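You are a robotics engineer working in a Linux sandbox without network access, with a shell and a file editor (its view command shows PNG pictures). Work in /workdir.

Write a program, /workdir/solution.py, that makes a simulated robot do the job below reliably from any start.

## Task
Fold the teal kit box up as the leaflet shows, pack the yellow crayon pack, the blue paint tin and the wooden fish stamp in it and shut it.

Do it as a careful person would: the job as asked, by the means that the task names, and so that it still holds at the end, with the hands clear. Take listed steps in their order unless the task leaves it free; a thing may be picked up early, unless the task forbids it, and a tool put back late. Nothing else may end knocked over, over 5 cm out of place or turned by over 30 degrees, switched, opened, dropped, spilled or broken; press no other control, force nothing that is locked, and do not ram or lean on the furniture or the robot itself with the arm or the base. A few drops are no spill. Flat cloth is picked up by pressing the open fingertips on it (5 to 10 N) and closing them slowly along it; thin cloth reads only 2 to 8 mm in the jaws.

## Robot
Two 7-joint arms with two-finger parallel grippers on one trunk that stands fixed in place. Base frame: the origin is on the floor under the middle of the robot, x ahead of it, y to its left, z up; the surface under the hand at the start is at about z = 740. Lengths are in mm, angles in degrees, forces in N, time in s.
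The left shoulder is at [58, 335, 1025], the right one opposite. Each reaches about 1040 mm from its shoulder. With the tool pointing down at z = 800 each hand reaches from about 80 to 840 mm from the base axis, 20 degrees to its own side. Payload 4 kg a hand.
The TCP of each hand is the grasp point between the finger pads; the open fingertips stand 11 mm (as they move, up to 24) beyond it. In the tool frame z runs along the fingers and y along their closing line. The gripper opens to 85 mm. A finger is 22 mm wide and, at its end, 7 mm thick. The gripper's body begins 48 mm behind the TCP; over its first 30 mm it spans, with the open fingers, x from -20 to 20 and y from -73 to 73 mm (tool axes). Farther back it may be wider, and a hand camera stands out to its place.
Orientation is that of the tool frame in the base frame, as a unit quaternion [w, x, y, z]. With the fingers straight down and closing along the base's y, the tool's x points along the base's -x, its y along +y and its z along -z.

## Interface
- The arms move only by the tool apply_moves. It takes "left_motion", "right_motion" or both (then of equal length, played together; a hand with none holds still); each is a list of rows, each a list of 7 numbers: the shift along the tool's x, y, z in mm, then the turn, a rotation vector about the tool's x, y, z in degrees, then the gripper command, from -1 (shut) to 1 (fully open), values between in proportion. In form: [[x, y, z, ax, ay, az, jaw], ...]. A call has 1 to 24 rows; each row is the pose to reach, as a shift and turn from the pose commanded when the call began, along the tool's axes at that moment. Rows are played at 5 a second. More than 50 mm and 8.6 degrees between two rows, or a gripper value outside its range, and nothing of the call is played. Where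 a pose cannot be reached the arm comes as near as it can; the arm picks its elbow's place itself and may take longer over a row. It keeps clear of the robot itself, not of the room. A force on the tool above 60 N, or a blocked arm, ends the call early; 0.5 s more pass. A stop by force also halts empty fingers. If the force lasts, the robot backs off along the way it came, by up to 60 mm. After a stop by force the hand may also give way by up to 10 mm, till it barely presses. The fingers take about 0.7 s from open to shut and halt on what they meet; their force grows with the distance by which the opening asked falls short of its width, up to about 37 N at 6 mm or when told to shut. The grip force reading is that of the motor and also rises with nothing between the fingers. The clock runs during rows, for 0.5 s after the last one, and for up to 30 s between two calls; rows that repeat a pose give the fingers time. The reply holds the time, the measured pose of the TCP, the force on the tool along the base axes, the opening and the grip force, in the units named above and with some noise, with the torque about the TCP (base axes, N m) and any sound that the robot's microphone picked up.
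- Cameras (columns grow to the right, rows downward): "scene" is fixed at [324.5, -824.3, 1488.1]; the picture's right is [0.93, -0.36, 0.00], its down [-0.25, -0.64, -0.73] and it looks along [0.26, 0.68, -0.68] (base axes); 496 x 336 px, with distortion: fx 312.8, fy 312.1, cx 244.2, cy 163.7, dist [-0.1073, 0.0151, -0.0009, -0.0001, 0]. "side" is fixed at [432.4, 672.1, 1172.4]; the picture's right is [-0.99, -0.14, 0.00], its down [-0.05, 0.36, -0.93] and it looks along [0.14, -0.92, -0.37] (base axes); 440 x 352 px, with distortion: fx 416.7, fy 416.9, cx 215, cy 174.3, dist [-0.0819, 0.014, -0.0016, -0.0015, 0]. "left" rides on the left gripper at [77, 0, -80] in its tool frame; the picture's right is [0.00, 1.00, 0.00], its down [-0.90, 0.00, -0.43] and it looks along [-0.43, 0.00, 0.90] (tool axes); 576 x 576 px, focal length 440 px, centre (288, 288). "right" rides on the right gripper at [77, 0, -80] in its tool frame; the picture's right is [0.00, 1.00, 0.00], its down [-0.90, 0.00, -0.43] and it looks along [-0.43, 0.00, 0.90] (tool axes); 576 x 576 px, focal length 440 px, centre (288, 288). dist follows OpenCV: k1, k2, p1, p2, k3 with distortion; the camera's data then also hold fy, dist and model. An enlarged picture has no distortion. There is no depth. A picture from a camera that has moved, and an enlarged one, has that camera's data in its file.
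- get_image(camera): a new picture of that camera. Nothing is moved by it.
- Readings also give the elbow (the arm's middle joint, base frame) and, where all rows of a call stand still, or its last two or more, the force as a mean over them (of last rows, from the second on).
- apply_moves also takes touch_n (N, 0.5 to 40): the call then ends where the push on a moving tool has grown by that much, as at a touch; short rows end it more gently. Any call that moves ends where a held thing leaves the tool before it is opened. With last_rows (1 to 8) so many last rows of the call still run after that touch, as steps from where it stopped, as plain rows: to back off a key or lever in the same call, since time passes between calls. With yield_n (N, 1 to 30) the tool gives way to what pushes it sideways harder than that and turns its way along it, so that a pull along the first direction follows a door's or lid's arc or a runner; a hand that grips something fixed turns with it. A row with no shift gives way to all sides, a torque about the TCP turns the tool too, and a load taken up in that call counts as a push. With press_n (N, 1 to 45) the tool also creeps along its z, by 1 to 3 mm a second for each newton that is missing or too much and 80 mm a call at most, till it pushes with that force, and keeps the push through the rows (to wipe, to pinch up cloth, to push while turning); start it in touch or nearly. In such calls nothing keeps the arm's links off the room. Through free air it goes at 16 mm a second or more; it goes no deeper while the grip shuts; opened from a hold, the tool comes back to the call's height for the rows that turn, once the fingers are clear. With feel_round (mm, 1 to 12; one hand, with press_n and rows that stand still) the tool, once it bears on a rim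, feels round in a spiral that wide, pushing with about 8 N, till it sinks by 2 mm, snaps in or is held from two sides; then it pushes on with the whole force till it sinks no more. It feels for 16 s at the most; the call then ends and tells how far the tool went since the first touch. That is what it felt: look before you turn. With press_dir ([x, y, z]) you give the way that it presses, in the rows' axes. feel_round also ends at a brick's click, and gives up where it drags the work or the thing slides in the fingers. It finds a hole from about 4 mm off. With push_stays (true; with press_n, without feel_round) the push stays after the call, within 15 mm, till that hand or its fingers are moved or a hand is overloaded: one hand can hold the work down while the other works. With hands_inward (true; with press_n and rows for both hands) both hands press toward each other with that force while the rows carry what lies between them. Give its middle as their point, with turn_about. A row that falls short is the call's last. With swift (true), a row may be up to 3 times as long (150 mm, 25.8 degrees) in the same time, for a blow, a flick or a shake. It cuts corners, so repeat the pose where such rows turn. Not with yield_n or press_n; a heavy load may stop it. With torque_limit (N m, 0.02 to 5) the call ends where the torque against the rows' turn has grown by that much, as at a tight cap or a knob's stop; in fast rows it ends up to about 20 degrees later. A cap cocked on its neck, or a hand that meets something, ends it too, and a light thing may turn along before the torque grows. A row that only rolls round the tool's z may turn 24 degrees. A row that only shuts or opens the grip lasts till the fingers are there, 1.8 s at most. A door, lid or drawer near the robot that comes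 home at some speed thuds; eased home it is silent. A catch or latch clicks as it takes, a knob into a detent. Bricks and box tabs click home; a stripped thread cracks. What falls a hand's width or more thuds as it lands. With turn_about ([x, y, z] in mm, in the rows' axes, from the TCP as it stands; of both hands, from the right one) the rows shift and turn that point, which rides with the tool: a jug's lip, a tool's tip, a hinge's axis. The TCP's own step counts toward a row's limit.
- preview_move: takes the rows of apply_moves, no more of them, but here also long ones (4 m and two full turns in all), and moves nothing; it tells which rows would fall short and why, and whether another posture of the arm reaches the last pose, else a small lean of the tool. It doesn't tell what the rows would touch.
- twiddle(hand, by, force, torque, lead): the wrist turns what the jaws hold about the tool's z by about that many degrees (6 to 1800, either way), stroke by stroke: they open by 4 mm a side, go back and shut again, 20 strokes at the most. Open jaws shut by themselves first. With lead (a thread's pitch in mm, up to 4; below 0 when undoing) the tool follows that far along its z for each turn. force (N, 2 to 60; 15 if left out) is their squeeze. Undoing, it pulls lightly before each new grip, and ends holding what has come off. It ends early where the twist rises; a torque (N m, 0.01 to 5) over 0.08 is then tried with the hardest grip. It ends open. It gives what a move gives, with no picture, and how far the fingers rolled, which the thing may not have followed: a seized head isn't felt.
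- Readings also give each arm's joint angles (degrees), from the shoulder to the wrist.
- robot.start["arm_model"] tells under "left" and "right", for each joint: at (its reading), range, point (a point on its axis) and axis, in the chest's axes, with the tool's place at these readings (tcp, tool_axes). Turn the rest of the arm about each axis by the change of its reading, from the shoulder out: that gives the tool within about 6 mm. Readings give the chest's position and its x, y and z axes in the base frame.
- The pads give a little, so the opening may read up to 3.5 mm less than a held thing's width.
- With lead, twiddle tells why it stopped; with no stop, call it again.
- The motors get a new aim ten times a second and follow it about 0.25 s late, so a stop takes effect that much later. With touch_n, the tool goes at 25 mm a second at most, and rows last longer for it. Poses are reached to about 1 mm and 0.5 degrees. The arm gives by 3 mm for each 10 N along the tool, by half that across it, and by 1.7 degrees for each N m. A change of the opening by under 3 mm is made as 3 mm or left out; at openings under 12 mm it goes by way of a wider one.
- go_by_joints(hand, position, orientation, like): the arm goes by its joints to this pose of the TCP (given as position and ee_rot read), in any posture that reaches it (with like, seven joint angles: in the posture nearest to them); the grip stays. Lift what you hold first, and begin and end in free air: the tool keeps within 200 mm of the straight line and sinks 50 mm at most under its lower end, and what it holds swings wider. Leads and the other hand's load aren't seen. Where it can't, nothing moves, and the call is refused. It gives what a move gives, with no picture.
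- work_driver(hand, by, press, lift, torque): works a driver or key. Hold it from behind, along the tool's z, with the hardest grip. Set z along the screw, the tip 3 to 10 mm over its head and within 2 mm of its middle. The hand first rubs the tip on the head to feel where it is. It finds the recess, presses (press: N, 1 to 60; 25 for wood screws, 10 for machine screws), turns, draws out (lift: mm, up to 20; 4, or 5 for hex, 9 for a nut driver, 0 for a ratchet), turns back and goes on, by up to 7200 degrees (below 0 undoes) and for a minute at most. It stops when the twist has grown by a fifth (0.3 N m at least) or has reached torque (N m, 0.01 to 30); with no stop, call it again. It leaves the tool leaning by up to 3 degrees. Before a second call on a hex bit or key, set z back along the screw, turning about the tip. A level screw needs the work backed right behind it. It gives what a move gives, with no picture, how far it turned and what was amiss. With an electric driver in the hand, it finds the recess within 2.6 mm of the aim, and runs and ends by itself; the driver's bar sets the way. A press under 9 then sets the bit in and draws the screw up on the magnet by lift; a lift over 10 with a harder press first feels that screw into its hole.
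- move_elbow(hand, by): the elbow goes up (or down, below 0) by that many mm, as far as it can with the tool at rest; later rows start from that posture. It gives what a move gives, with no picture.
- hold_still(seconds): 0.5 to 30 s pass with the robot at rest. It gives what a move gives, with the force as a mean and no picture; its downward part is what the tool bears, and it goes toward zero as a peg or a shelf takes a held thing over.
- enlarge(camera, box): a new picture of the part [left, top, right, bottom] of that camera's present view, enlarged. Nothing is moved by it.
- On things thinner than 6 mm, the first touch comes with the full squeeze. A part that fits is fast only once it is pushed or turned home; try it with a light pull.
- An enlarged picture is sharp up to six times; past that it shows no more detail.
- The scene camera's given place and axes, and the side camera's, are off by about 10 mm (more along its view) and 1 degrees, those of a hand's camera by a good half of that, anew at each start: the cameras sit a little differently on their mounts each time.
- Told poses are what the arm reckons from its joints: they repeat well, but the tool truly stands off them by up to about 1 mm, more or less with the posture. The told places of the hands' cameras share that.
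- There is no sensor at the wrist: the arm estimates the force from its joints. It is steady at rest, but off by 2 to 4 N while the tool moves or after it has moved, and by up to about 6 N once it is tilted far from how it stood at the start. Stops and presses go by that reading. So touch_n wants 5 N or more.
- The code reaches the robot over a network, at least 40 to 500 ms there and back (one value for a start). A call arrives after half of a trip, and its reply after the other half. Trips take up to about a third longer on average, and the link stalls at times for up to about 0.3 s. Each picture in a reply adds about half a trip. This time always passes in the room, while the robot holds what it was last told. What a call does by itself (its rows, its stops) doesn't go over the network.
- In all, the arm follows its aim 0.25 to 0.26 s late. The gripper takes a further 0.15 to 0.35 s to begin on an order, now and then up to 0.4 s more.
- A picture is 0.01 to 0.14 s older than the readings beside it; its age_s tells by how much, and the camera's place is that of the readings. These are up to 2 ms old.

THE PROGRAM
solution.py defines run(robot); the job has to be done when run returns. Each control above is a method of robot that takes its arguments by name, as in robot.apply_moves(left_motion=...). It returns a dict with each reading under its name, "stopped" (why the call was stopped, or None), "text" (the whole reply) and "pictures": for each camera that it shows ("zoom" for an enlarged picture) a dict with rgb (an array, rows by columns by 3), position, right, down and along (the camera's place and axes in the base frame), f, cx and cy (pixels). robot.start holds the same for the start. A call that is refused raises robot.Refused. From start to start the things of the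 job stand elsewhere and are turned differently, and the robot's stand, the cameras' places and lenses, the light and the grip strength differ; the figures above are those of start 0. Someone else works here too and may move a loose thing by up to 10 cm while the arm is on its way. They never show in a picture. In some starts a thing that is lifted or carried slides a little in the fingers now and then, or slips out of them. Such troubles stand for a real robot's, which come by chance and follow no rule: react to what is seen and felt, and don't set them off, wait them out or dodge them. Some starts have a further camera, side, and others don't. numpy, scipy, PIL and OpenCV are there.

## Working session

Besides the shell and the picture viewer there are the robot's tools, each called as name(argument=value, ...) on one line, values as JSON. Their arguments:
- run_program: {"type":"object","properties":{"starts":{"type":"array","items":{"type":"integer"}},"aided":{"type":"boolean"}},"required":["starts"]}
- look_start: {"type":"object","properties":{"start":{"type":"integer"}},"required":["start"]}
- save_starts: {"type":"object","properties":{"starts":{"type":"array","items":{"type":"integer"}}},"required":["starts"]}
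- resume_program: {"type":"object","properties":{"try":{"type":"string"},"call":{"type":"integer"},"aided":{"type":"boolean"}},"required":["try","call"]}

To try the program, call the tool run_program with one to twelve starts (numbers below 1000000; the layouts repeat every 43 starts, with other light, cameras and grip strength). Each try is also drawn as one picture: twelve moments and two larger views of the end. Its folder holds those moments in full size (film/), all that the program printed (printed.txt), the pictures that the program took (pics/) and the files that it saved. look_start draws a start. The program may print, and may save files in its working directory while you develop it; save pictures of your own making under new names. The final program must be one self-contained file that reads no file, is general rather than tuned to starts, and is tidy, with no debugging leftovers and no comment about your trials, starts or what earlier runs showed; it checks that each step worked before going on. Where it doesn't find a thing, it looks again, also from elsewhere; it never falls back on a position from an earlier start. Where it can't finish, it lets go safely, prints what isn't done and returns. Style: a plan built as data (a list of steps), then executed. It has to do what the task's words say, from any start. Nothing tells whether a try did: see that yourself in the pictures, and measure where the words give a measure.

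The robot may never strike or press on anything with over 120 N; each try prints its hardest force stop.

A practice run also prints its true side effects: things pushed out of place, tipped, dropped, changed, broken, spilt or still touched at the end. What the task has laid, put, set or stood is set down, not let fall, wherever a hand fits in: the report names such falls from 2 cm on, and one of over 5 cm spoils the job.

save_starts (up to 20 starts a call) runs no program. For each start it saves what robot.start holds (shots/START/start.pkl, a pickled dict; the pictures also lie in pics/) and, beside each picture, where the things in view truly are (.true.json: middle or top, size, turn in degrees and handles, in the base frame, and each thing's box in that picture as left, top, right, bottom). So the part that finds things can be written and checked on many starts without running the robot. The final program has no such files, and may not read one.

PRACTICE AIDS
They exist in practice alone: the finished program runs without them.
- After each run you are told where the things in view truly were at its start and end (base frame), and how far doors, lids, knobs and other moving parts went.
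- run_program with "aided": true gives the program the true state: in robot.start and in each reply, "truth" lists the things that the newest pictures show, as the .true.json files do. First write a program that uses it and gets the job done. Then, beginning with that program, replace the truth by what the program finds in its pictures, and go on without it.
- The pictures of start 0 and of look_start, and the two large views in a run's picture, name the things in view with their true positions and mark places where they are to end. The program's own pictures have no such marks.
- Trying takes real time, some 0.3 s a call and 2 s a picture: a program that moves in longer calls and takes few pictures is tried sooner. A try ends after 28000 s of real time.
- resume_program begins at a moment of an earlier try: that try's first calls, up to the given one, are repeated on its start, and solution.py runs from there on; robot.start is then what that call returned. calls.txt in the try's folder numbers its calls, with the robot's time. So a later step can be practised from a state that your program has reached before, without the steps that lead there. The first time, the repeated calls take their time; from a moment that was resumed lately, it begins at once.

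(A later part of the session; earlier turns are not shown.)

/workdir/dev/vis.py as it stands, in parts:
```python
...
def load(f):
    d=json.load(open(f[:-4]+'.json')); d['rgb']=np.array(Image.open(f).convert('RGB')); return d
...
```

```bash
cd /workdir; cat dev/lib.py dev/st.py; cat solution.py
```

```text
import math
import numpy as np
import cv2
from scipy.spatial.transform import Rotation as Rot, Slerp
np.set_printoptions(suppress=True,precision=1,linewidth=200)
UP=np.array([0,0,1.])
def quat_R(q):
    return Rot.from_quat([q[1], q[2], q[3], q[0]]).as_matrix()
def unit(v):
    v=np.asarray(v,float); return v/np.linalg.norm(v)
def tool_R(z, x):
    z=unit(z); x=np.asarray(x,float); x=unit(x-z*(x@z)); return np.column_stack([x,np.cross(z,x),z])
def rot(axis,deg): return Rot.from_rotvec(unit(axis)*np.radians(deg)).as_matrix()
def sind(a): return math.sin(math.radians(a))
def cosd(a): return math.cos(math.radians(a))
class Arms:
    def __init__(s, robot):
        s.r=robot; s.last=robot.start; s.p={}; s.R={}; s.th={}
        for h in ('left','right'): s.sync(h)
        s.j={h:min(1,robot.start[h+'_finger_gap']/85*2-1) for h in ('left','right')}
        s.log={}
        if robot.start['t']>0:
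            import glob,pickle
            for f in sorted(glob.glob('/workdir/runs/*/state.pkl'))[::-1]:
                try: d=pickle.load(open(f,'rb'))
                except Exception: continue
                k=s.key()
                m=[q for q in d if len(q)==3 and abs(q[0]-k[0])<0.65 and np.abs(np.subtract(q[1:],k[1:])).max()<0.6]
                if m: s.p,s.R,s.j,s.th=d[min(m,key=lambda q:abs(q[0]-k[0]))]; print('restored',f); break
            else: print('NOT RESTORED')
        s.upd()
    def key(s): return (s.last['t'],tuple(s.last['left_position']),tuple(s.last['right_position']))
    def save(s):
        import pickle,copy
        s.log[s.key()]=copy.deepcopy((s.p,s.R,s.j,s.th)); pickle.dump(s.log,open('state.pkl','wb'))
    def upd(s):
        t=s.last.get('truth') or []
        if isinstance(t,dict): t=t['things']
        s.now={e['name'].replace('teal kit box','').strip():e for e in t}
        s.th.update(s.now)
    def sync(s,h):
        s.p[h]=np.array(s.last[h+'_position'],float); s.R[h]=quat_R(s.last[h+'_ee_rot'])
    def path(s,h,way,step=40,turn=7.5):
        out=[]; p,R,j=s.p[h],s.R[h],s.j[h]
        for w in way:
            p2=p if w[0] is None else np.asarray(w[0],float); R2=R if len(w)<2 or w[1] is None else w[1]; j2=j if len(w)<3 or w[2] is None else w[2]
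            rv=Rot.from_matrix(R.T@R2).as_rotvec()
            n=max(1,math.ceil(np.linalg.norm(p2-p)/step),math.ceil(np.degrees(np.linalg.norm(rv))/turn))
            for i in range(1,n+1):
                out.append((p+(p2-p)*i/n,R@Rot.from_rotvec(rv*i/n).as_matrix(),j2))
            p,R,j=p2,R2,j2
        return out
    def play(s,paths,**kw):
        n=max(len(v) for v in paths.values())
        paths={h:v+[v[-1]]*(n-len(v)) for h,v in paths.items()}
        for a in range(0,n,24):
            args={}
            for h,v in paths.items():
                args[h+'_motion']=[[*map(float,s.R[h].T@(p-s.p[h])),*map(float,Rot.from_matrix(s.R[h].T@R).as_rotvec(degrees=True)),float(j)] for p,R,j in v[a:a+24]]
            s.last=s.r.apply_moves(**args,**kw); s.upd()
            for h,v in paths.items():
                s.p[h],s.R[h],s.j[h]=v[a:a+24][-1]
            extra=[l for l in s.last['text'].split('\n') if not l.startswith(('t:','left_','right_','chest','left joints','right joints','stops so far'))]
            if extra: print('  TEXT',extra)
            if s.last['stopped']:
                for h in paths: s.sync(h)
                break
            for h in paths:
                if h+' hand out of reach' in s.last['text']: print('  SHORT',h,s.last[h+'_position']-s.p[h]); s.sync(h)
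        s.save()
        return s.last
    def go(s,h,p=None,R=None,j=None,step=40,**kw):
        return s.play({h:s.path(h,[(p,R,j)],step)},**kw)
    def way(s,h,way,step=40,**kw):
        return s.play({h:s.path(h,way,step)},**kw)
    def pic(s,c):
        r=s.r.get_image(camera=c); s.last={**s.last,**r}; s.upd(); return r['pictures'][c]
    def frame(s):
        b=s.th['']; c=np.array(b['centre'],float); c[2]=740
        far=s.th.get('lid flap') or s.th.get('lid')
        a=b['yaw']-180
        s.c=c; s.B=rot(UP,a); s.yaw=a
    def W(s,x,y,z): return s.c+s.B@np.array([x,y,z],float)
    def rep(s,tag='',hands=('left','right')):
        l=s.last
        print(tag,'t',l['t'],*[f"{h[0]} p{s.B.T@(l[h+'_position']-s.c)} e{s.B.T@(np.array(l[h+'_position'])-s.p[h])} F{s.B.T@l[h+'_force']}" for h in hands],{k:v['now'] for k,v in s.now.items() if abs(v.get('now',0))>0.5},s.now.get('',{}).get('centre'),s.now.get('',{}).get('yaw'))
def tip_len(g): return 23.8-(56.9-math.sqrt(57.15**2-(g/2-4.9)**2))*0.94
def jaw(g): return g/85*2-1
from lib import *
X,Y,Z=np.eye(3)
SHORT={'right side':'nS','left side':'fS','right front ear':'nFE','left front ear':'fFE','right back ear':'nBE','left back ear':'fBE','front wall':'h0','wall top':'h1','inner wall':'h2','back wall':'BW','lid':'LID','right lid wing':'nW','left lid wing':'fW','lid flap':'FL'}
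def lean(wy=0,wx=0,x=(-1,0,0)):
    """tool frame in box axes; wrist leans toward +Y by wy and toward +X by wx"""
    return rot(X,-wy)@rot(Y,wx)@tool_R((0,0,-1),x)
class Job(Arms):
    def T(s,p,R,loc): return (s.W(*p)-s.B@R@np.asarray(loc,float), s.B@R)
    def F(s,h): return s.B.T@s.last[h+'_force']
    def tip(s,h,loc=(0,0,23.8)): return s.B.T@(s.last[h+'_position']+quat_R(s.last[h+'_ee_rot'])@np.asarray(loc,float)-s.c)
    def ang(s): return ' '.join(f"{SHORT[k]}={v['now']:.0f}" for k,v in s.th.items() if k in SHORT and abs(v.get('now',0))>1.5)
    def say(s,tag,*hs,loc=(0,0,23.8)):
        b=s.th['']; d=s.B.T@(np.array(b['centre'])-s.c)
        print(f"[{s.n}] {tag}",s.ang(),f"box{d.round()} {(b['yaw']-s.yaw)%360-180:.0f} t{b['tilt']}",*[f"{h[0]}:{s.tip(h,loc)} F{s.F(h)}" for h in hs])
    n=0
    def play(s,paths,**kw):
        s.n+=math.ceil(max(len(v) for v in paths.values())/24); return super().play(paths,**kw)
    def pic(s,c): s.n+=1; return super().pic(c)
    def both(s,step=40,**ways):
        kw={k:ways.pop(k) for k in list(ways) if k not in('left','right')}
        return s.play({h:s.path(h,w,step) for h,w in ways.items()},**kw)
    def hold(s,h,x,y,R,force=30,z0=3,high=90):
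        loc=(0,0,23.8); low=min((R@np.array([a,b,c]))[2] for a in(-11,11) for b,c in((-7,22.5),(7,22.5),(0,23.8)))-(R@loc)[2]
        z=z0-low
        s.way(h,[(*s.T((x,y,high),R,loc),-1),s.T((x,y,z+6),R,loc),(None,),(None,)])
        s.f0={**getattr(s,'f0',{}),h:s.F(h)}
        s.way(h,[s.T((x,y,z-force*0.4),R,loc),(None,),(None,)],step=5)
        s.bear(h,Z*force)
        s.say('hold',h)
    def bear(s,h,want,tol=2.5,n=4):
        for k in range(n):
            d=s.F(h)-s.f0[h]-want
            if np.abs(d).max()<tol: break
            s.way(h,[(s.p[h]+s.B@np.clip(d*0.45,-8,8),),(None,),(None,)],step=4)
    def lift(s,h,dz=90):
        up=s.last[h+'_position'][2]-s.p[h][2]
        p=np.array(s.last[h+'_position']); s.way(h,[(p+Z*3,)],step=6); s.way(h,[(p+Z*dz,)])
def edge(H,o,L,a,side=-1.5):
    return np.asarray(H,float)+L*(cosd(a)*o+sind(a)*Z)+side*(cosd(a)*Z-sind(a)*o)
def arc_pt(H,o,L,a,d=12,over=0):
    if a<=90:
        p=edge(H,o,L-over*np.interp(a,(40,80),(1,0)),a)-d*Z; p[2]=max(p[2],1.5); return p
    return edge(H,o,L-d,a)

def table(A,h,T,p,loc):
    A.way(h,[(*T(p+Z*90),),T(p+Z*8)]); A.way(h,[T(p-Z*3),(None,),(None,)],step=4)
    return A.tip(h,loc)[2]
def crease(A,H,o,L,hold,R,loc,top,h='right',g='left',Rh=None,over=9,pre=5,force=35,first=50,back=60):
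    H=np.array(H,float)
    A.frame()
    A.hold(g,*hold,lean(40) if Rh is None else Rh,force)
    T=lambda p:A.T(p,R,loc)
    e=edge(H,o,L,0)
    A.j[h]=-1
    z=table(A,h,T,e+o*6,loc); e0=e+Z*(z-0.3)
    p0=A.p[g].copy()
    A.both(step=3,**{h:[T(e0+o*6),T(e0),T(e0-o*over),(None,),(None,)],g:[(None,),(None,),(None,),(p0+A.B@o*pre,)]}); A.say(f'push z{z:.1f}',h,g,loc=loc)
    A.way(h,[T(edge(H,o,L-over,a)) for a in np.linspace(0,first,13)[1:]]+[(None,),(None,)]); A.say('lifted',h,loc=loc)
    A.both(step=4,**{h:[T(edge(H,o,L+8,first)),T(e+o*6+Z*30),T(e+o*6+Z*2)],g:[(p0,)]})
    A.way(h,[T(arc_pt(H,o,L,a,over=6)) for a in np.linspace(12,top,20)]+[(None,),(None,)])
    goal=arc_pt(H,o,L,top)
    for k in range(4):
        d=A.tip(h,loc)-goal; d[np.abs(o)<0.5]*=np.array([0,0,1.])[np.abs(o)<0.5]
        A.say('..',h,loc=loc)
        if d[2]<1 or A.F(h)[2]>35: break
        A.way(h,[(A.p[h]-A.B@d*1.5,),(None,),(None,)],step=3)
    A.say('top',h,loc=loc)
    A.way(h,[T(arc_pt(H,o,L,a)) for a in np.linspace(top,back,10)]+[T(arc_pt(H,o,L,back)+o*10+Z*60)],step=10); A.say('rel')
    A.lift(g)
def sides(A):
    crease(A,(91.5,-15,1.5),X,53.5,(-15,5),lean(),(11,0,23.8),176)
    crease(A,(-91.5,-15,1.5),-X,53.5,(25,5),lean(),(-11,0,23.8),176)
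def ear(A,sx,sy,h,R,top=140,r=42,z=8):
    """closed fingers round the ear's hinge"""
    Hh=np.array([91.5*sx,93.2*sy,0])
    def at(e):
        d=np.array([-sx*sind(e),sy*cosd(e),0]); n=np.array([sx*cosd(e),sy*sind(e),0])
        return A.T(Hh+d*r+n*(1.5+11*abs(n[0])+7.5*abs(n[1]))+Z*np.interp(e,(20,100),(z,z+14)),R,(0,0,23.8))
    a=at(-70)
    A.way(h,[(a[0]+Z*85,a[1],-1),a])
    for e0,e1 in((-70,90),(90,top)):
        A.way(h,[at(e) for e in np.linspace(e0,e1,int((e1-e0)/8))[1:]]+[(None,)]); A.say(f'ear {e1}',h)
    A.way(h,[at(e) for e in np.linspace(top,50,8)[1:]]+[(at(50)[0]+Z*75,)]); A.say('ear rel')
def ears(A):
    A.frame(); A.hold('left',15,20,lean(35),30)
    ear(A,1,-1,'right',lean(-10)); A.frame(); ear(A,-1,-1,'right',lean(-10))
    A.lift('left'); A.go('left',A.W(0,150,130))
    A.frame(); A.hold('right',15,-25,lean(-28),30)
    ear(A,1,1,'left',lean(15)); A.frame(); ear(A,-1,1,'left',lean(15))
    A.lift('right')
def front_lift(A):
    A.frame(); A.hold('right',0,-45,lean(-28),30)
    h='left'; R=lean(10); loc=(0,15,23.2); H=np.array([0,96.5,1.5]); L=111.8; o=Y
    T=lambda p:A.T(p,R,loc)
    e=edge(H,o,L,0); A.j[h]=jaw(30)
    z=table(A,h,T,e+o*8,loc); e0=e+Z*(z-0.3)
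    A.way(h,[T(e0+o*6),T(e0),T(e0-o*6),(None,),(None,)],step=3); A.say('push',h,loc=loc)
    A.way(h,[T(edge(H,o,L-np.interp(a,(0,30),(6,9)),a)) for a in np.linspace(0,24,9)[1:]]+[(None,),(None,)]); A.say(24,h,loc=loc)
    A.way(h,[T(edge(H,o,L-np.interp(a,(0,30),(4,9)),a)) for a in np.linspace(24,5,9)[1:]]+[T(edge(H,o,L+5,4)),T(e0+o*5)],step=3); A.say('down',h,loc=loc)
    A.way(h,[T(e0-o*5),(None,),(None,)],step=3); A.say('push',h,loc=loc)
    for a0,a1 in((4,30),(30,45),(45,70),(70,100)):
        A.way(h,[T(edge(H,o,L-np.interp(a,(0,30,70),(5,8,4)),a)-Z*np.interp(a,(4,70),(8,14))) for a in np.linspace(a0,a1,6)[1:]]+[(None,),(None,)]); A.say(a1,h,loc=loc)
    A.way(h,[T(edge(H,o,L+15,100))],step=5); A.say('off')
    A.way(h,[(A.p[h]+A.B@Y*90,)])
def front_roll(A,g=42):
    h='left'; H=np.array([0,96.5,1.5]); L=111.8; o=Y
    out=(0,-g/2-7,tip_len(g)-1.3); inn=(0,-g/2,tip_len(g))
    A.j[h]=jaw(g); R=lean(8)
    A.way(h,[A.T((0,190,150),R,out),A.T((0,190,65),R,out)])
    A.way(h,[A.T(edge(H,o,L-4,a)-Z*11,R,out) for a in np.linspace(45,60,3)]+[(None,)]); A.say(60,h,loc=out)
    A.way(h,[A.T(edge(H,o,L-4,a)-Z*11,R,out) for a in np.linspace(60,90,6)]+[(None,)]); A.say(90,h,loc=out)
    H1=np.array([0,96.5,54.5])
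    for a0,a1 in((0,25),(25,50),(50,70),(70,90)):
        A.way(h,[A.T(edge(H1,o,44,90+a),lean(8+a/7.5),out) for a in np.linspace(a0,a1,5)[1:]]+[(None,),(None,)]); A.say(f'psi {a1}',h,loc=out)
    for z,l in((45,14),(35,8),(22,0)):
        A.way(h,[A.T((0,58,z),lean(l),inn),(None,),(None,)],step=4); A.say(f'down {z}',h,loc=inn)
    for gg in(30,18,0):
        k=max(gg,10)
        A.way(h,[(*A.T((0,99-k/2,22),lean(0),(0,0,23)),jaw(gg)),(None,),(None,),(None,),(None,)],step=3); A.say(f'gap {gg} {A.last["left_finger_gap"]}',h)
    A.way(h,[(None,None,jaw(30)),(None,),(None,)]); A.say('open')
    A.go(h,A.p[h]+Z*90); A.say('away')

def square(A):
    h='left'
    for sx in (1,-1):
        R=lean(20); loc=(11*sx,0,23.8)
        A.j[h]=-1
        A.way(h,[A.T((115*sx,60,150),R,loc),A.T((115*sx,60,40),R,loc)])
        A.way(h,[A.T((88*sx,60,40),R,loc),(None,),(None,)],step=4); A.say('sq',h,loc=loc)
        A.way(h,[A.T((115*sx,60,40),R,loc)],step=4); A.way(h,[A.T((115*sx,60,150),R,loc)]); A.say('sq rel')
def wings(A):
    crease(A,(87,-245,1.5),X,45.5,(-10,-225),lean(),(11,0,23.8),162,Rh=lean(35))
    crease(A,(-87,-245,1.5),-X,45.5,(25,-225),lean(),(-11,0,23.8),162,Rh=lean(35))
def flap(A):
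    A.go('right',A.W(0,-380,150),A.B@lean(x=(0,1,0)))
    crease(A,(10,-332.5,1.5),-Y,45,(15,-225),lean(x=(0,1,0)),(-11,0,23.8),162,Rh=lean(35))
def wings(A):
    crease(A,(87,-245,1.5),X,45.5,(-10,-225),lean(),(11,0,23.8),162,Rh=lean(35),force=27)
    crease(A,(-87,-245,1.5),-X,45.5,(10,-225),lean(),(-11,0,23.8),162,Rh=lean(35),force=27,over=10)
def flap(A):
    H=np.array([0,-332.5,1.5]); o=-Y; L=45; h='right'; g='left'; over=9; pre=4
    A.frame(); A.hold(g,10,-225,lean(35),27)
    R=lean(-10); loc=(0,-15,23.2); T=lambda p:A.T(p,R,loc)
    e=edge(H,o,L,0); A.j[h]=jaw(30)
    z=table(A,h,T,e+o*6,loc); e0=e+Z*(z-0.3); p0=A.p[g].copy()
    A.both(step=3,**{h:[T(e0+o*6),T(e0),T(e0-o*over),(None,),(None,)],g:[(None,),(None,),(None,),(p0+A.B@o*pre,)]}); A.say(f'push z{z:.1f}',h,g,loc=loc)
    A.way(h,[T(edge(H,o,L-over,a)) for a in np.linspace(0,60,13)[1:]]+[(None,),(None,)]); A.say('lifted',h,loc=loc)
    A.both(step=4,**{h:[T(edge(H,o,L+8,60)),T(e+o*12+Z*50)],g:[(p0,)]}); A.say('off')
    R=lean(-15); loc=(0,7,22.5); T=lambda p:A.T(p,R,loc)
    A.way(h,[(*T(e+o*8+Z*60),-1),(None,),(None,),(None,),(None,),T(e+o*8+Z*4)])
    A.way(h,[T(arc_pt(H,o,L,a,over=6)) for a in np.linspace(15,170,20)]+[(None,),(None,)]); A.say('top',h,loc=loc)
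    A.way(h,[T(arc_pt(H,o,L,a)) for a in np.linspace(170,60,10)]+[T(arc_pt(H,o,L,60)+o*10+Z*60)],step=10); A.say('rel')
    A.lift(g)
def back_lift(A,top=55):
    h='right'; A.frame(); A.hold('left',0,-10,lean(28),25,high=110)
    H=np.array([0,-96.5,1.5])
    def at(a,pull=0):
        r=rot(X,-a); return A.T(H+r@np.array([0,-236-pull,36.]),lean(a),(0,0,0))
    A.way(h,[(A.W(0,-332.5,150),A.B@lean(),jaw(30)),at(0)])
    A.way(h,[(None,None,-1),(None,),(None,)]); A.say(f'grip {A.last["right_finger_gap"]}',h)
    for a0,a1 in((0,20),(20,35),(35,top)):
        A.way(h,[at(a,2) for a in np.linspace(a0,a1,8)[1:]]+[(None,),(None,)]); A.say(a1,h)
    A.way(h,[at(a,0) for a in np.linspace(top,24,8)[1:]]); A.way(h,[(None,None,jaw(30)),(None,),(None,)]); A.say('open',h)
    A.way(h,[(A.p[h]-A.R[h][:,2]*70,)]); A.say('off')
def back_push(A):
    h='right'; H=np.array([0,-96.5,1.5]); loc=(0,7,22.5); A.j[h]=-1
    A.way(h,[A.T((0,-380,200),lean(-50),loc),A.T((0,-370,60),lean(-50),loc)])
    for a0,a1 in((15,50),(50,90)):
        A.way(h,[A.T(edge(H,-Y,200,a),lean(-50),loc) for a in np.linspace(a0,a1,8)]+[(None,),(None,)]); A.say(a1,h,loc=loc)
    H=np.array([0,-96.5,54.5])
    for a0,a1 in((0,20),):
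        A.way(h,[A.T(edge(H,-Y,147-a*0.7,90+a),lean(-50+a/3),loc) for a in np.linspace(a0,a1,5)[1:]]+[(None,),(None,)]); A.say(f'lid {a1}',h,loc=loc)
def ear2(A,sx,sy,h,R,top=165,r=42,z=8,e0=-70):
    Hh=np.array([91.5*sx,93.2*sy,0])
    def at(e):
        d=np.array([-sx*sind(e),sy*cosd(e),0]); n=np.array([sx*cosd(e),sy*sind(e),0])
        return A.T(Hh+d*r+n*(1.5+11*abs(n[0])+7.5*abs(n[1]))+Z*np.interp(e,(20,100),(z,z+14)),R,(0,0,23.8))
    a=at(e0)
    A.way(h,[(a[0]+Z*85,a[1],-1),a])
    for e0,e1 in((e0,90),(90,140),(140,top)):
        A.way(h,[at(e) for e in np.linspace(e0,e1,int((e1-e0)/8)+1)[1:]]+[(None,),(None,)]); A.say(f'ear {e1}',h)
    A.way(h,[at(e) for e in np.linspace(top,60,8)[1:]]+[(at(60)[0]+Z*75,)]); A.say('ear rel')
def u(a): return np.array([0,-cosd(a),sind(a)])
def lid_pt(bw,l,d,t=0):
    """point d along the lid from its hinge, t off its inner side"""
    return np.array([0,-96.5,1.5])+53*u(bw)+d*u(bw+l)+t*u(bw+l+90)
def back_up(A,l0=-50):
    h='right'; A.frame(); A.hold('left',20,-30,lean(28),25,high=110); A.frame()
    def at(bw,l,t=20.5): return A.T(lid_pt(bw,l,115,t)-87*X,lean(l0+bw+l,x=(0,1,0)),(0,0,23.8))
    A.go(h,A.W(-87,-300,200),A.B@lean(x=(0,1,0))); A.pic('scene')
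    A.way(h,[(*at(0,0,90),jaw(30)),at(0,0)])
    A.way(h,[(None,None,-1),(None,),(None,)]); A.say(f'grip {A.last["right_finger_gap"]}',h)
    for a0,a1 in((0,30),(30,60),(60,90)):
        A.way(h,[at(a,-a/9) for a in np.linspace(a0,a1,6)[1:]]+[(None,),(None,)]); A.say(a1,h)
    A.way(h,[at(a,-a/9) for a in np.linspace(90,42,8)[1:]]); A.way(h,[(None,None,jaw(30)),(None,),(None,)]); A.say('open',h)
    A.way(h,[at(42,-4,100)]); A.say('off')
    A.lift('left')
def shut(A,d=150):
    h='right'; A.frame(); loc=(0,5,23)
    A.way('left',[A.T((0,125,120),lean(50),(0,0,23.8)),A.T((0,104,30),lean(50),(0,0,23.8))])
    def at(bw,l,t=-1.5): return A.T(lid_pt(bw,l,d,t),lean(np.interp(bw+l,(38,180),(-70,-20))),loc)
    A.j[h]=-1
    A.way(h,[(A.W(0,-400,300),A.B@lean(-30)),A.T((0,-370,90),lean(-70),loc),at(28,0)])
    P=[(28,0),(40,0),(55,10),(66,20),(72,30),(79,45),(85,60),(88,70),(90,76),(90,82),(90,90)]
    for a,b in zip(P,P[1:]):
        A.way(h,[at(*np.add(np.multiply(a,1-k),np.multiply(b,k))) for k in (1/3,2/3,1)]+[(None,)],step=10); A.say(b,h)
def shut(A):
    h='right'; A.frame(); loc=(0,5,23)
    A.way('left',[A.T((0,125,120),lean(50),(0,0,23.8)),A.T((0,106,30),lean(50),(0,0,23.8))])
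    def at(bw,l,d,t=-1.5): return A.T(lid_pt(bw,l,d,t),lean(np.interp(bw+l,(100,180),(-45,-20))),loc)
    A.j[h]=-1
    A.way(h,[(A.W(0,-400,250),A.B@lean(-30)),A.T((0,-370,60),lean(-45),loc),A.T((0,-345,20),lean(-45),loc),at(4,0,162)])
    P=[(4,0,162),(25,0,162),(45,5,160),(55,10,140),(66,20,110),(72,30,110),(79,45,115),(85,60,120),(88,70,125),(90,76,130),(90,82,130),(90,90,130)]
    for a,b in zip(P,P[1:]):
        A.way(h,[at(*np.add(np.multiply(a,1-k),np.multiply(b,k))) for k in (1/3,2/3,1)]+[(None,)],step=10); A.say(b,h)
def tuck(A):
    h='right'; loc=(0,5,23); lo=(0,0,23.8)
    def at(l,d,t=-1.5): return A.T(lid_pt(90,l,d,t),lean(np.interp(90+l,(100,180),(-45,-20))),loc)
    def fl(l,push): return A.T(lid_pt(90,l,184.5-push+4,19),lean(55),lo)
    A.frame(); A.way(h,[at(64,120),(None,)],step=10); A.say('64',h)
    A.way('left',[A.T((0,120,40),lean(50),lo),A.T((0,120,110),lean(55),lo),fl(64,-8),(None,)]); A.say('near','left')
    A.way('left',[fl(64,7),(None,)],step=4); A.say('in','left')
    for ls in((68,72),(76,80)):
        A.both(step=10,left=[fl(l,7) for l in ls]+[(None,)],right=[at(l,125) for l in ls]+[(None,)]); A.say(ls,'left',h)
    A.way('left',[(A.p['left']+A.B@Y*30+Z*10,),(A.p['left']+A.B@Y*100+Z*80,)]); A.say('left off')
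    for l in (85,88,90,91,92):
        A.way(h,[at(l,135),(None,),(None,)],step=4); A.say(l,h)
    A.way(h,[(A.p[h]+Z*100,)],step=10); A.say('off')
    for k in range(3): A.last=A.r.hold_still(seconds=10); A.upd(); A.say('wait')
import sys; sys.path.insert(0,'/workdir/dev')
from st import *
def run(robot):
    A=Job(robot); A.frame(); h='right'
    for k in ('right front ear','left front ear','wall top','front wall','inner wall','right side','left side','right back ear','left back ear'): del SHORT[k]
    p=A.p[h].copy()
    for dz,w in((0,0),(0,5),(-5,1),(0,10),(0,20),(0,30),(-5,30),(0,30)):
        A.way(h,[(p+Z*dz,),(None,)],step=4); A.say('press',h)
        if w: A.last=A.r.hold_still(seconds=w); A.upd()
        A.way(h,[(p+Z*22,),(None,),(None,),(None,)],step=3); A.say(f'  off {dz} {w} t={A.last["t"]}',h)
    A.way(h,[(A.p[h]+Z*200-A.B@Y*250,)],step=20); A.say('off')
```

```bash
cd /workdir; ls runs | tail -50; cat dev/kin.py dev/vis.py dev/mont.py dev/last.sh dev/top.py dev/summ.py dev/t1.py dev/t2.py dev/t3.py
```

```text
004_start0
005_start0
006_start0
007_start12
008_start12
009_start12
010_start12
011_start12
012_start11
013_start11
014_start11
015_start11
016_start11
017_start11
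018_start11
019_start11
020_start11
021_start11
022_start11
023_start11
024_start11
025_start11
026_start11
027_start11
028_start11
029_start11
030_start11
031_start11
032_start11
033_start11
034_start11
035_start11
036_start11
037_start11
038_start11
039_start11
040_start11
041_start11
import pickle,numpy as np
from lib import *
from scipy.optimize import least_squares
class Kin:
    def __init__(s,st,h):
        m=st['arm_model'][h]; s.q0=np.array(m['at']); s.rng=np.array(m['range']); s.pt=np.array(m['point']); s.ax=np.array(m['axis']); s.ax/=np.linalg.norm(s.ax,axis=1)[:,None]
        s.tcp=np.array(m['tcp']); s.R0=np.array(m['tool_axes']).T; s.c=np.array(st['chest position'])
        s.K=[np.array([[0,-a[2],a[1]],[a[2],0,-a[0]],[-a[1],a[0],0]]) for a in s.ax]
    def fk(s,q):
        R=np.eye(3); t=np.zeros(3); P=[];A=[]
        for i,a in enumerate(np.radians(q-s.q0)):
            P.append(R@s.pt[i]+t+s.c); A.append(R@s.ax[i])
            r=np.eye(3)+np.sin(a)*s.K[i]+(1-np.cos(a))*s.K[i]@s.K[i]
            t=t+R@(s.pt[i]-r@s.pt[i]); R=R@r
        return R@s.tcp+t+s.c,R@s.R0,np.array(P),np.array(A)
    def ik(s,p,R,q,it=60):
        q=q.copy()
        for k in range(it):
            p1,R1,P,A=s.fk(q)
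            e=np.r_[p-p1,Rot.from_matrix(R@R1.T).as_rotvec()*300]
            if np.abs(e).max()<0.3 and k>3: break
            J=np.vstack([np.cross(A,p1-P).T,A.T*300])
            mid=s.rng.mean(1); half=np.ptp(s.rng,axis=1)/2; u=(q-mid)/half
            w=1/(1+20*u**12)
            Jw=J*w; d=w*(Jw.T@np.linalg.solve(Jw@Jw.T+25*np.eye(6),e))
            g=-0.05*u**9
            d+=g-np.linalg.pinv(J)@(J@g)
            d=np.degrees(d); d*=min(1,10/np.abs(d).max())
            q=np.clip(q+d,s.rng[:,0],s.rng[:,1])
        p1,R1,P,A=s.fk(q)
        return q,np.linalg.norm(np.r_[p-p1,Rot.from_matrix(R@R1.T).as_rotvec()*300])
    def reach(s,p,R,q=None,n=8):
        q=s.q0 if q is None else q
        p0,R0,_,_=s.fk(q); rv=Rot.from_matrix(R0.T@R).as_rotvec()
        for i in range(1,n+1): q,e=s.ik(p0+(p-p0)*i/n,R0@Rot.from_rotvec(rv*i/n).as_matrix(),q,15 if i<n else 60)
        return q,e
st0=pickle.load(open('/workdir/shots/0/start.pkl','rb'))
K={h:Kin(st0,h) for h in ('left','right')}
import json,numpy as np,cv2
from PIL import Image
def load(f):
    d=json.load(open(f[:-4]+'.json')); d['rgb']=np.array(Image.open(f).convert('RGB')); return d
def project(c,P):
    P=np.asarray(P,float)-c['position']
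    z=P@np.array(c['along']); x=P@np.array(c['right'])/z; y=P@np.array(c['down'])/z
    if 'dist' in c:
        k1,k2,p1,p2,k3=c['dist']; r=x*x+y*y; g=1+k1*r+k2*r*r+k3*r**3
        x,y=x*g+2*p1*x*y+p2*(r+2*x*x),y*g+p1*(r+2*y*y)+2*p2*x*y
    return np.stack([c['cx']+c['f']*x,c['cy']+c.get('fy',c['f'])*y],-1)
import sys,glob
from PIL import Image, ImageDraw
# usage: mont.py out cols size files...
out,cols,size=sys.argv[1],int(sys.argv[2]),int(sys.argv[3]); fs=sys.argv[4:]
rot=False
if fs[0]=='-r': rot=True; fs=fs[1:]
ims=[Image.open(f).convert('RGB') for f in fs]
ims=[i.resize((size,int(size*i.height/i.width)),Image.LANCZOS) for i in ims]
if rot: ims=[i.rotate(180) for i in ims]
h=max(i.height for i in ims)
W=Image.new('RGB',(size*cols,h*((len(ims)+cols-1)//cols)))
for k,(i,f) in enumerate(zip(ims,fs)):
    ImageDraw.Draw(i).text((3,3),f.split('/')[-1],fill=(255,255,0))
    W.paste(i,(size*(k%cols),h*(k//cols)))
W.save(out)
#!/bin/bash
# montage of the pictures of the newest run: last.sh cols size [pattern]
R=$(ls -d runs/* | sort -t/ -k2 -n | tail -1); python3 dev/mont.py dev/m.png ${1:-3} ${2:-500} $(ls $R/pics/*${3}*.png | grep -v /000_)
import sys,glob; sys.path.insert(0,'dev')
from vis import *
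S=0.42
xs=np.arange(1100,250,-1/S); ys=np.arange(550,-850,-1/S)
P=np.stack(np.broadcast_arrays(xs[:,None],ys[None,:],741.),-1)
tiles=[]
for s in map(int,sys.argv[1:]):
    out=np.zeros(P.shape,np.uint8)
    for c in ('scene','left','right'):
        cam=load(f'shots/{s}/pics/000_{c}.png'); uv=project(cam,P).astype(np.float32)
        h,w=cam['rgb'].shape[:2]
        ok=(uv[...,0]>0)&(uv[...,0]<w)&(uv[...,1]>0)&(uv[...,1]<h)
        if c!='scene': ok&=~((uv[...,1]>385)&(abs(uv[...,0]-292)>145))
        im=cv2.remap(cam['rgb'],uv[...,0],uv[...,1],cv2.INTER_LINEAR)
        out[ok]=im[ok]
    for x in range(300,1100,100): cv2.line(out,(0,int((1100-x)*S)),(8,int((1100-x)*S)),(255,255,0)); cv2.putText(out,str(x),(10,int((1100-x)*S)+4),0,0.3,(255,255,0))
    cv2.line(out,(int(550*S),0),(int(550*S),20),(255,255,0))
    cv2.putText(out,str(s),(50,20),0,0.6,(255,0,0),2); tiles.append(out)
while len(tiles)%3: tiles.append(tiles[0]*0)
Image.fromarray(np.vstack([np.hstack(tiles[i:i+3]) for i in range(0,len(tiles),3)])).save('dev/m.png')
import json,pickle,glob,os
names=set()
for s in range(43):
    if not os.path.exists(f'shots/{s}'): continue
    th={}
    for f in glob.glob(f'shots/{s}/pics/*.true.json'):
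        for t in json.load(open(f))['things']: th[t['name']]=t
    st=pickle.load(open(f'shots/{s}/start.pkl','rb'))
    b=th['teal kit box']; g=th.get('blue paint tin',{})
    print(s,b['centre'][:2],b['yaw'],'| tin',g.get('centre'),g.get('yaw'),'|', len(st['pictures']), [round(v) for v in st['left_position']],[round(v) for v in st['right_position']])
    new=set(th)-names
    if s>0:
        for n in new: print('    ',th[n])
    names|=set(th)
print(names)
import sys,pickle,json,glob,time
exec(open('dev/src/a_model.py').read()+open('dev/src/b_vision.py').read())
np.set_printoptions(suppress=True,precision=1)
for s in range(43):
    st=pickle.load(open(f'shots/{s}/start.pkl','rb')); th={}
    for f in glob.glob(f'shots/{s}/pics/*.true.json'):
        for e in json.load(open(f))['things']: th[e['name']]=e
    b=th['teal kit box']; t=np.array([*b['centre'][:2],b['yaw']%360-180])
    t0=time.time(); vs={k:View(p,k) for k,p in st['pictures'].items()}
    f=search_box([vs[k] for k in('scene','left','right')],{},Frame(550,-100,0),350,60); t1=time.time()
    g,_,q=fit_box([vs['right']],f,{})
    print(s,np.array(f)-t,np.array(g)-t,round(q,2),round(t1-t0,1),round(time.time()-t1,1),end=' | ' if s%2==0 else '\n')
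import sys,pickle,json,glob,time
exec(''.join(open(f'dev/src/{n}.py').read() for n in('a_model','b_vision','c_goods')))
np.set_printoptions(suppress=True,precision=1)
N={'crayon pack':'yellow crayon pack','paint tin':'blue paint tin','fish stamp':'wooden fish stamp'}
for s in range(43):
    st=pickle.load(open(f'shots/{s}/start.pkl','rb')); th={}
    for f in glob.glob(f'shots/{s}/pics/*.true.json'):
        for e in json.load(open(f))['things']: th[e['name']]=e
    v=View(st['pictures']['left'],'left'); out=[]; t0=time.time()
    for k,g in GOODS.items():
        t=th.get(N[k]); find_good.score=0
        f=find_good(v,g,8+g.size[2],(600,200),280)
        out.append(f'{np.array([f.x-t["centre"][0],f.y-t["centre"][1],wrap(f.yaw-t["yaw"],-90,180)]).round()} {find_good.score:.1f}' if f and t else f'None({find_good.score:.1f})')
    print(s,*out,f'{time.time()-t0:.1f}s')
import sys,pickle,json,glob,time
exec(''.join(open(f'dev/src/{n}.py').read() for n in('a_model','b_vision','c_goods')))
np.set_printoptions(suppress=True,precision=2,linewidth=200)
M=[];C=[]
for s in range(43):
    st=pickle.load(open(f'shots/{s}/start.pkl','rb')); th={}
    for f in glob.glob(f'shots/{s}/pics/*.true.json'):
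        for e in json.load(open(f))['things']: th[e['name']]=e
    for h in('left','right'):
        q=st[h+'_ee_rot']; R=Rotation.from_quat([*q[1:],q[0]]).as_matrix(); p=st['pictures'][h]
        a=R.T@p['along']; M.append([*(R.T@(p['position']-st[h+'_position'])),np.degrees(np.arctan2(-a[0],a[2])),np.degrees(a[1]),np.degrees((R.T@p['right'])[0]),st[h+'_position'][2]])
    v=View(st['pictures']['left'],'left'); t=th['wooden fish stamp']['centre']; sp=np.arange(-60,61,1.)
    rgb=v.from_above(v.rgb,t[0]+sp,t[1]+sp,28); r,g,b=np.moveaxis(rgb,2,0); red=(r-g)/(r+g+1)
    m=cv2.blur(red.astype(np.float32),(20,20))[35:-35,35:-35]; i,j=np.unravel_index(m.argmax(),m.shape); w=red[i+35-10:i+35+10,j+35-10:j+35+10]
    sat=((r-b)/(r+b+1))[i+35-10:i+35+10,j+35-10:j+35+10]
    C.append([*np.percentile(w,(10,30,50,90)),*np.percentile(red[i+35-28:i+35+28,j+35-35:j+35+35],(20,50)),*np.percentile(sat,(10,50)),np.median(r[i+25:i+45,j+25:j+45])])
M=np.array(M); print(M.min(0),M.max(0),M[:8],sep='\n'); C=np.array(C); print(C.min(0),np.median(C,0),C.max(0),sep='\n')
```

View /workdir/start0/pics/000_scene.png

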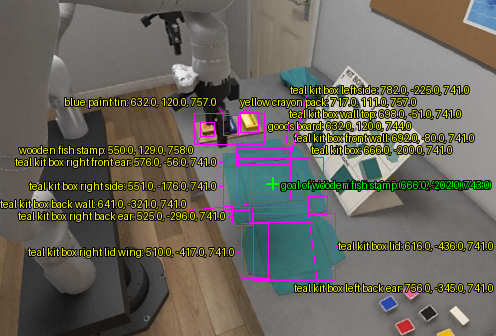

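```bash
cd /workdir; python3 dev/top.py 0 1 6 13 33 18 20 22 24; python3 - <<'E'
import json,glob
for s in range(43):
    th={}
    for f in glob.glob(f'shots/{s}/pics/*.true.json'):
        for t in json.load(open(f))['things']: th[t['name']]=t
    b=th['teal kit box']; g=th.get('goods board',{})
    print(s,b['centre'][:2],round(b['yaw']%360-180),'| board',g.get('centre',[0,0])[:2],g.get('yaw'),end=' ;; ' if s%2==0 else '\n')
print(); print(g); print([k for k in th if 'kit box' not in k])
E
```

```text
0 [666.0, -200.0] -12 | board [632.0, 120.0] -96.0 ;; 1 [589.0, -253.0] 14 | board [621.0, 70.0] -93.0
2 [601.0, -99.0] -4 | board [610.0, 240.0] -88.0 ;; 3 [655.0, -176.0] 7 | board [559.0, 177.0] -81.0
4 [514.0, -53.0] -12 | board [522.0, 261.0] -99.0 ;; 5 [561.0, -47.0] -8 | board [520.0, 258.0] -86.0
6 [652.0, -202.0] -18 | board [608.0, 120.0] -74.0 ;; 7 [625.0, -147.0] -3 | board [621.0, 161.0] -91.0
8 [614.0, -76.0] -8 | board [575.0, 258.0] -66.0 ;; 9 [503.0, -133.0] -4 | board [518.0, 175.0] -93.0
10 [631.0, -148.0] -6 | board [620.0, 172.0] -97.0 ;; 11 [579.0, -87.0] 1 | board [585.0, 213.0] -84.0
12 [511.0, -103.0] -3 | board [504.0, 230.0] -92.0 ;; 13 [559.0, -250.0] 13 | board [540.0, 65.0] -73.0
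14 [548.0, -165.0] -6 | board [0, 0] None ;; 15 [583.0, -42.0] 6 | board [0, 0] None
16 [613.0, -187.0] 9 | board [527.0, 183.0] -98.0 ;; 17 [530.0, -95.0] 12 | board [526.0, 225.0] -86.0
18 [636.0, -200.0] 1 | board [578.0, 103.0] -79.0 ;; 19 [487.0, -127.0] 0 | board [538.0, 173.0] -88.0
20 [644.0, -91.0] 0 | board [644.0, 226.0] -90.0 ;; 21 [617.0, -91.0] -5 | board [608.0, 242.0] -89.0
22 [602.0, -109.0] -32 | board [596.0, 217.0] -82.0 ;; 23 [552.0, -100.0] -7 | board [534.0, 201.0] -93.0
24 [643.0, -196.0] 15 | board [634.0, 124.0] -88.0 ;; 25 [529.0, -185.0] -12 | board [571.0, 178.0] -86.0
26 [570.0, -91.0] 4 | board [536.0, 208.0] -98.0 ;; 27 [536.0, -148.0] -16 | board [0, 0] None
28 [536.0, -150.0] 5 | board [628.0, 191.0] -91.0 ;; 29 [551.0, -184.0] 1 | board [546.0, 112.0] -77.0
30 [555.0, -52.0] -9 | board [555.0, 258.0] -90.0 ;; 31 [583.0, -92.0] 12 | board [567.0, 223.0] -85.0
32 [584.0, -42.0] -2 | board [509.0, 257.0] -91.0 ;; 33 [521.0, -269.0] -19 | board [532.0, 64.0] -91.0
34 [560.0, -131.0] -4 | board [556.0, 179.0] -85.0 ;; 35 [572.0, -186.0] 1 | board [626.0, 129.0] -89.0
36 [588.0, -91.0] 1 | board [693.0, 239.0] -88.0 ;; 37 [645.0, -107.0] -6 | board [677.0, 270.0] -83.0
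38 [492.0, -101.0] 16 | board [514.0, 231.0] -98.0 ;; 39 [630.0, -89.0] -8 | board [606.0, 223.0] -77.0
40 [524.0, -39.0] 5 | board [562.0, 267.0] -89.0 ;; 41 [566.0, -88.0] 1 | board [561.0, 221.0] -85.0
42 [536.0, -144.0] 7 | board [0, 0] None ;; 
{}
['yellow crayon pack', 'blue paint tin', 'wooden fish stamp']
```

View /workdir/dev/m.png

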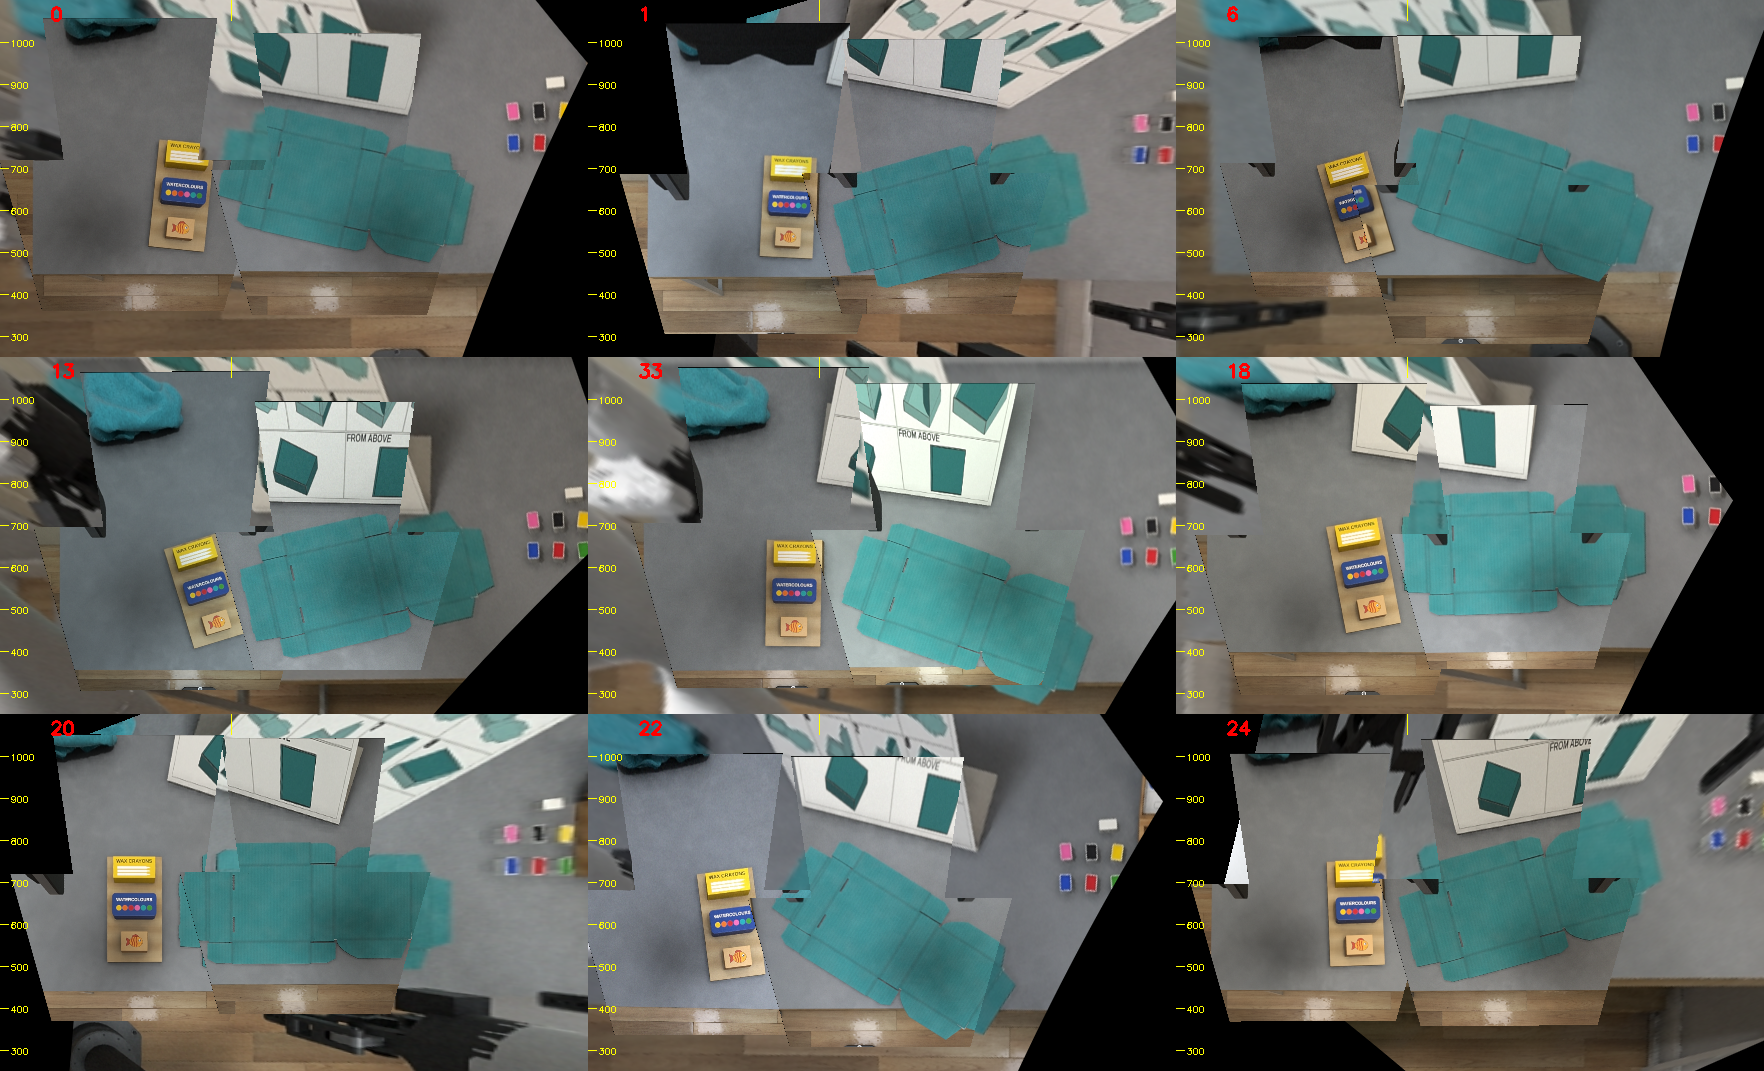

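```bash
cd /workdir; ls runs/030_start11; grep -l "click" runs/*/printed.txt; for f in $(grep -l "click" runs/*/printed.txt | tail -2); do echo $f; cut -c1-230 $f | tail -45; done
```

```text
calls.txt
film
film.png
printed.txt
solution.py
state.pkl
runs/031_start11/printed.txt
runs/031_start11/printed.txt
restored /workdir/runs/028_start11/state.pkl
[1] in nS=90 nBE=70 nFE=90 h2=60 h1=98 h0=90 fS=90 fFE=90 fBE=71 box[0. 0. 1.] 0 t0 l:[ 0.5 71.7 13.4] F[ 1.  -5.7  3.9] r:[  1.1 -65.2  -5. ] F[ 1.4 -0.2 28.2]
[3] shut 24.0 nS=90 nBE=70 nFE=90 h2=67 h1=94 h0=89 fS=90 fFE=90 fBE=71 box[0. 0. 1.] 0 t0 l:[ 0.5 85.4 11.8] F[0.4 2.8 3.7] r:[  0.9 -45.8   3.4] F[ 1.6 -0.1 27.9]
[4] rock -9 26.8 nS=90 nBE=70 nFE=90 h2=75 h1=87 h0=90 fS=90 fFE=90 fBE=71 box[0. 0. 1.] 0 t0 l:[ 1.  87.1 13.2] F[-2.4  2.5  3.6] r:[  0.9 -45.8   3.4] F[ 1.6 -0.1 28. ]
[5] rock 9 13.9 nS=90 nBE=70 nFE=90 h2=104 h1=71 h0=89 fS=90 fFE=90 fBE=71 box[0. 0. 1.] 0 t0 l:[ 1.2 90.3 14.1] F[-1.7 10.1 11.4] r:[  0.9 -46.    3.4] F[ 1.6 -0.5 28.1]
[6] rock -9 14.4 nS=90 nBE=70 nFE=90 h2=102 h1=78 h0=90 fS=90 fFE=90 fBE=71 box[0. 0. 1.] 0 t0 l:[ 1.4 94.3 11.9] F[-0.7  2.   3.9] r:[  0.9 -46.    3.4] F[ 1.6 -0.3 27.9]
[7] rock 9 13.9 nS=90 nBE=70 nFE=90 h2=101 h1=78 h0=90 fS=90 fFE=90 fBE=71 box[0. 0. 1.] 0 t0 l:[ 1.3 90.4 10.9] F[1.1 2.2 3.9] r:[  0.9 -46.1   3.4] F[ 1.3 -0.6 28.3]
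  TEXT ['heard: click, click']
[8] rock -9 13.9 nS=90 nBE=70 nFE=90 h2=99 h1=82 h0=90 fS=90 fFE=90 fBE=71 box[0. 0. 1.] 0 t0 l:[ 1.  94.4  9.5] F[0.5 2.7 0.9] r:[  0.9 -46.1   3.4] F[ 1.5 -0.3 28. ]
[9] rock 9 13.9 nS=90 nBE=70 nFE=90 h2=99 h1=81 h0=90 fS=90 fFE=90 fBE=71 box[0. 0. 1.] 0 t0 l:[ 0.9 90.2  8.7] F[ 0.9  4.2 -0.4] r:[  0.9 -46.1   3.4] F[ 1.2 -0.9 28.4]
[10] rock -9 13.7 nS=90 nBE=70 nFE=90 h2=99 h1=82 h0=90 fS=90 fFE=90 fBE=71 box[0. 0. 1.] 0 t0 l:[ 0.7 94.3  8.5] F[1.2 5.4 0. ] r:[  0.8 -46.2   3.4] F[ 1.2 -0.7 28.3]
[11] rock 0 9.6 nS=90 nBE=70 nFE=90 h2=99 h1=82 h0=90 fS=90 fFE=90 fBE=71 box[0. 0. 1.] 0 t0 l:[ 0.8 92.1  9.4] F[ 1.   4.6 -0.3] r:[  0.8 -46.2   3.4] F[ 1.  -1.1 28.6]
[12] open nS=90 nBE=70 nFE=90 h2=98 h1=82 h0=90 fS=90 fFE=90 fBE=71 box[0. 0. 1.] 0 t0
[13] away nS=90 nBE=70 nFE=90 h2=98 h1=82 h0=90 fS=90 fFE=90 fBE=71 box[0. 0. 1.] 0 t0
```

```bash
cd /workdir; grep -h "TEXT" runs/*/printed.txt | cut -c1-330 | sort | uniq | head -30; python3 - <<'E'
import pickle
st=pickle.load(open('shots/0/start.pkl','rb')); print(st.keys()); print({k:v for k,v in st['pictures']['scene'].items() if k!='rgb'})
E
```

```text
  TEXT ['heard: click, click']
  TEXT ['right hand out of reach, approached as far as the arm can: row 13 (row 13: joint 7 at its end (1 is at the shoulder); short by 10.0 mm and 4.0 degrees)']
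  TEXT ['right hand out of reach, approached as far as the arm can: row 19 (row 19: joint 6, 7 at its end (1 is at the shoulder); short by 24.0 mm and 5.0 degrees)']
  TEXT ['right hand out of reach, approached as far as the arm can: row 2 (row 2: joint 6 at its end (1 is at the shoulder); short by 3.0 mm and 4.0 degrees)']
  TEXT ['right hand out of reach, approached as far as the arm can: row 3 (row 3: joint 7 at its end (1 is at the shoulder); short by 24.0 mm and 4.0 degrees)']
  TEXT ['right hand out of reach, approached as far as the arm can: row 3 (row 3: joint 7 at its end (1 is at the shoulder); short by 3.0 mm and 1.0 degrees)']
  TEXT ['right hand out of reach, approached as far as the arm can: row 4 (row 4: joint 7 at its end (1 is at the shoulder); short by 3.0 mm and 1.0 degrees)']
  TEXT ['right hand out of reach, approached as far as the arm can: row 8 (row 8: joint 7 at its end (1 is at the shoulder); short by 3.0 mm and 1.0 degrees)']
  TEXT ['right hand out of reach, approached as far as the arm can: row 9 (row 9: joint 7 at its end (1 is at the shoulder); short by 3.0 mm and 1.0 degrees)']
  TEXT ['stopped in row 5 (left hand): the held thing left the tool; the commanded pose is now the measured one']
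  TEXT ['stopped in row 6 (left hand): the held thing left the tool; the commanded pose is now the measured one']
  TEXT ['stops so far: 1', 'stopped in row 3 (left hand): the arm was blocked (hand on something outside); the commanded pose is now the measured one']
  TEXT ['stops so far: 1']
  TEXT ['stops so far: 2', 'stopped in row 17 (left hand): the arm was blocked; the commanded pose is now the measured one']
  TEXT ['stops so far: 2']
dict_keys(['stopped', 'text', 't', 'left_position', 'left_ee_rot', 'left_force', 'left_wrist_torque', 'left_finger_gap', 'left_finger_force', 'left_joint angles', 'left_elbow', 'right_position', 'right_ee_rot', 'right_force', 'right_wrist_torque', 'right_finger_gap', 'right_finger_force', 'right_joint angles', 'right_elbow', 'chest position', 'chest axes', 'pictures', 'arm_model'])
{'position': array([ 324.5, -824.3, 1488.1]), 'right': array([ 0.9328, -0.3605,  0.    ]), 'down': array([-0.2461, -0.6367, -0.7308]), 'along': array([ 0.2634,  0.6817, -0.6826]), 'f': 312.8, 'cx': 244.2, 'cy': 163.7, 'fy': 312.1, 'dist': array([-1.073e-01,  1.510e-02, -9.000e-04, -1.000e-04,  0.000e+00]), 'model': 'radial', 'age_s': 0.068}
```

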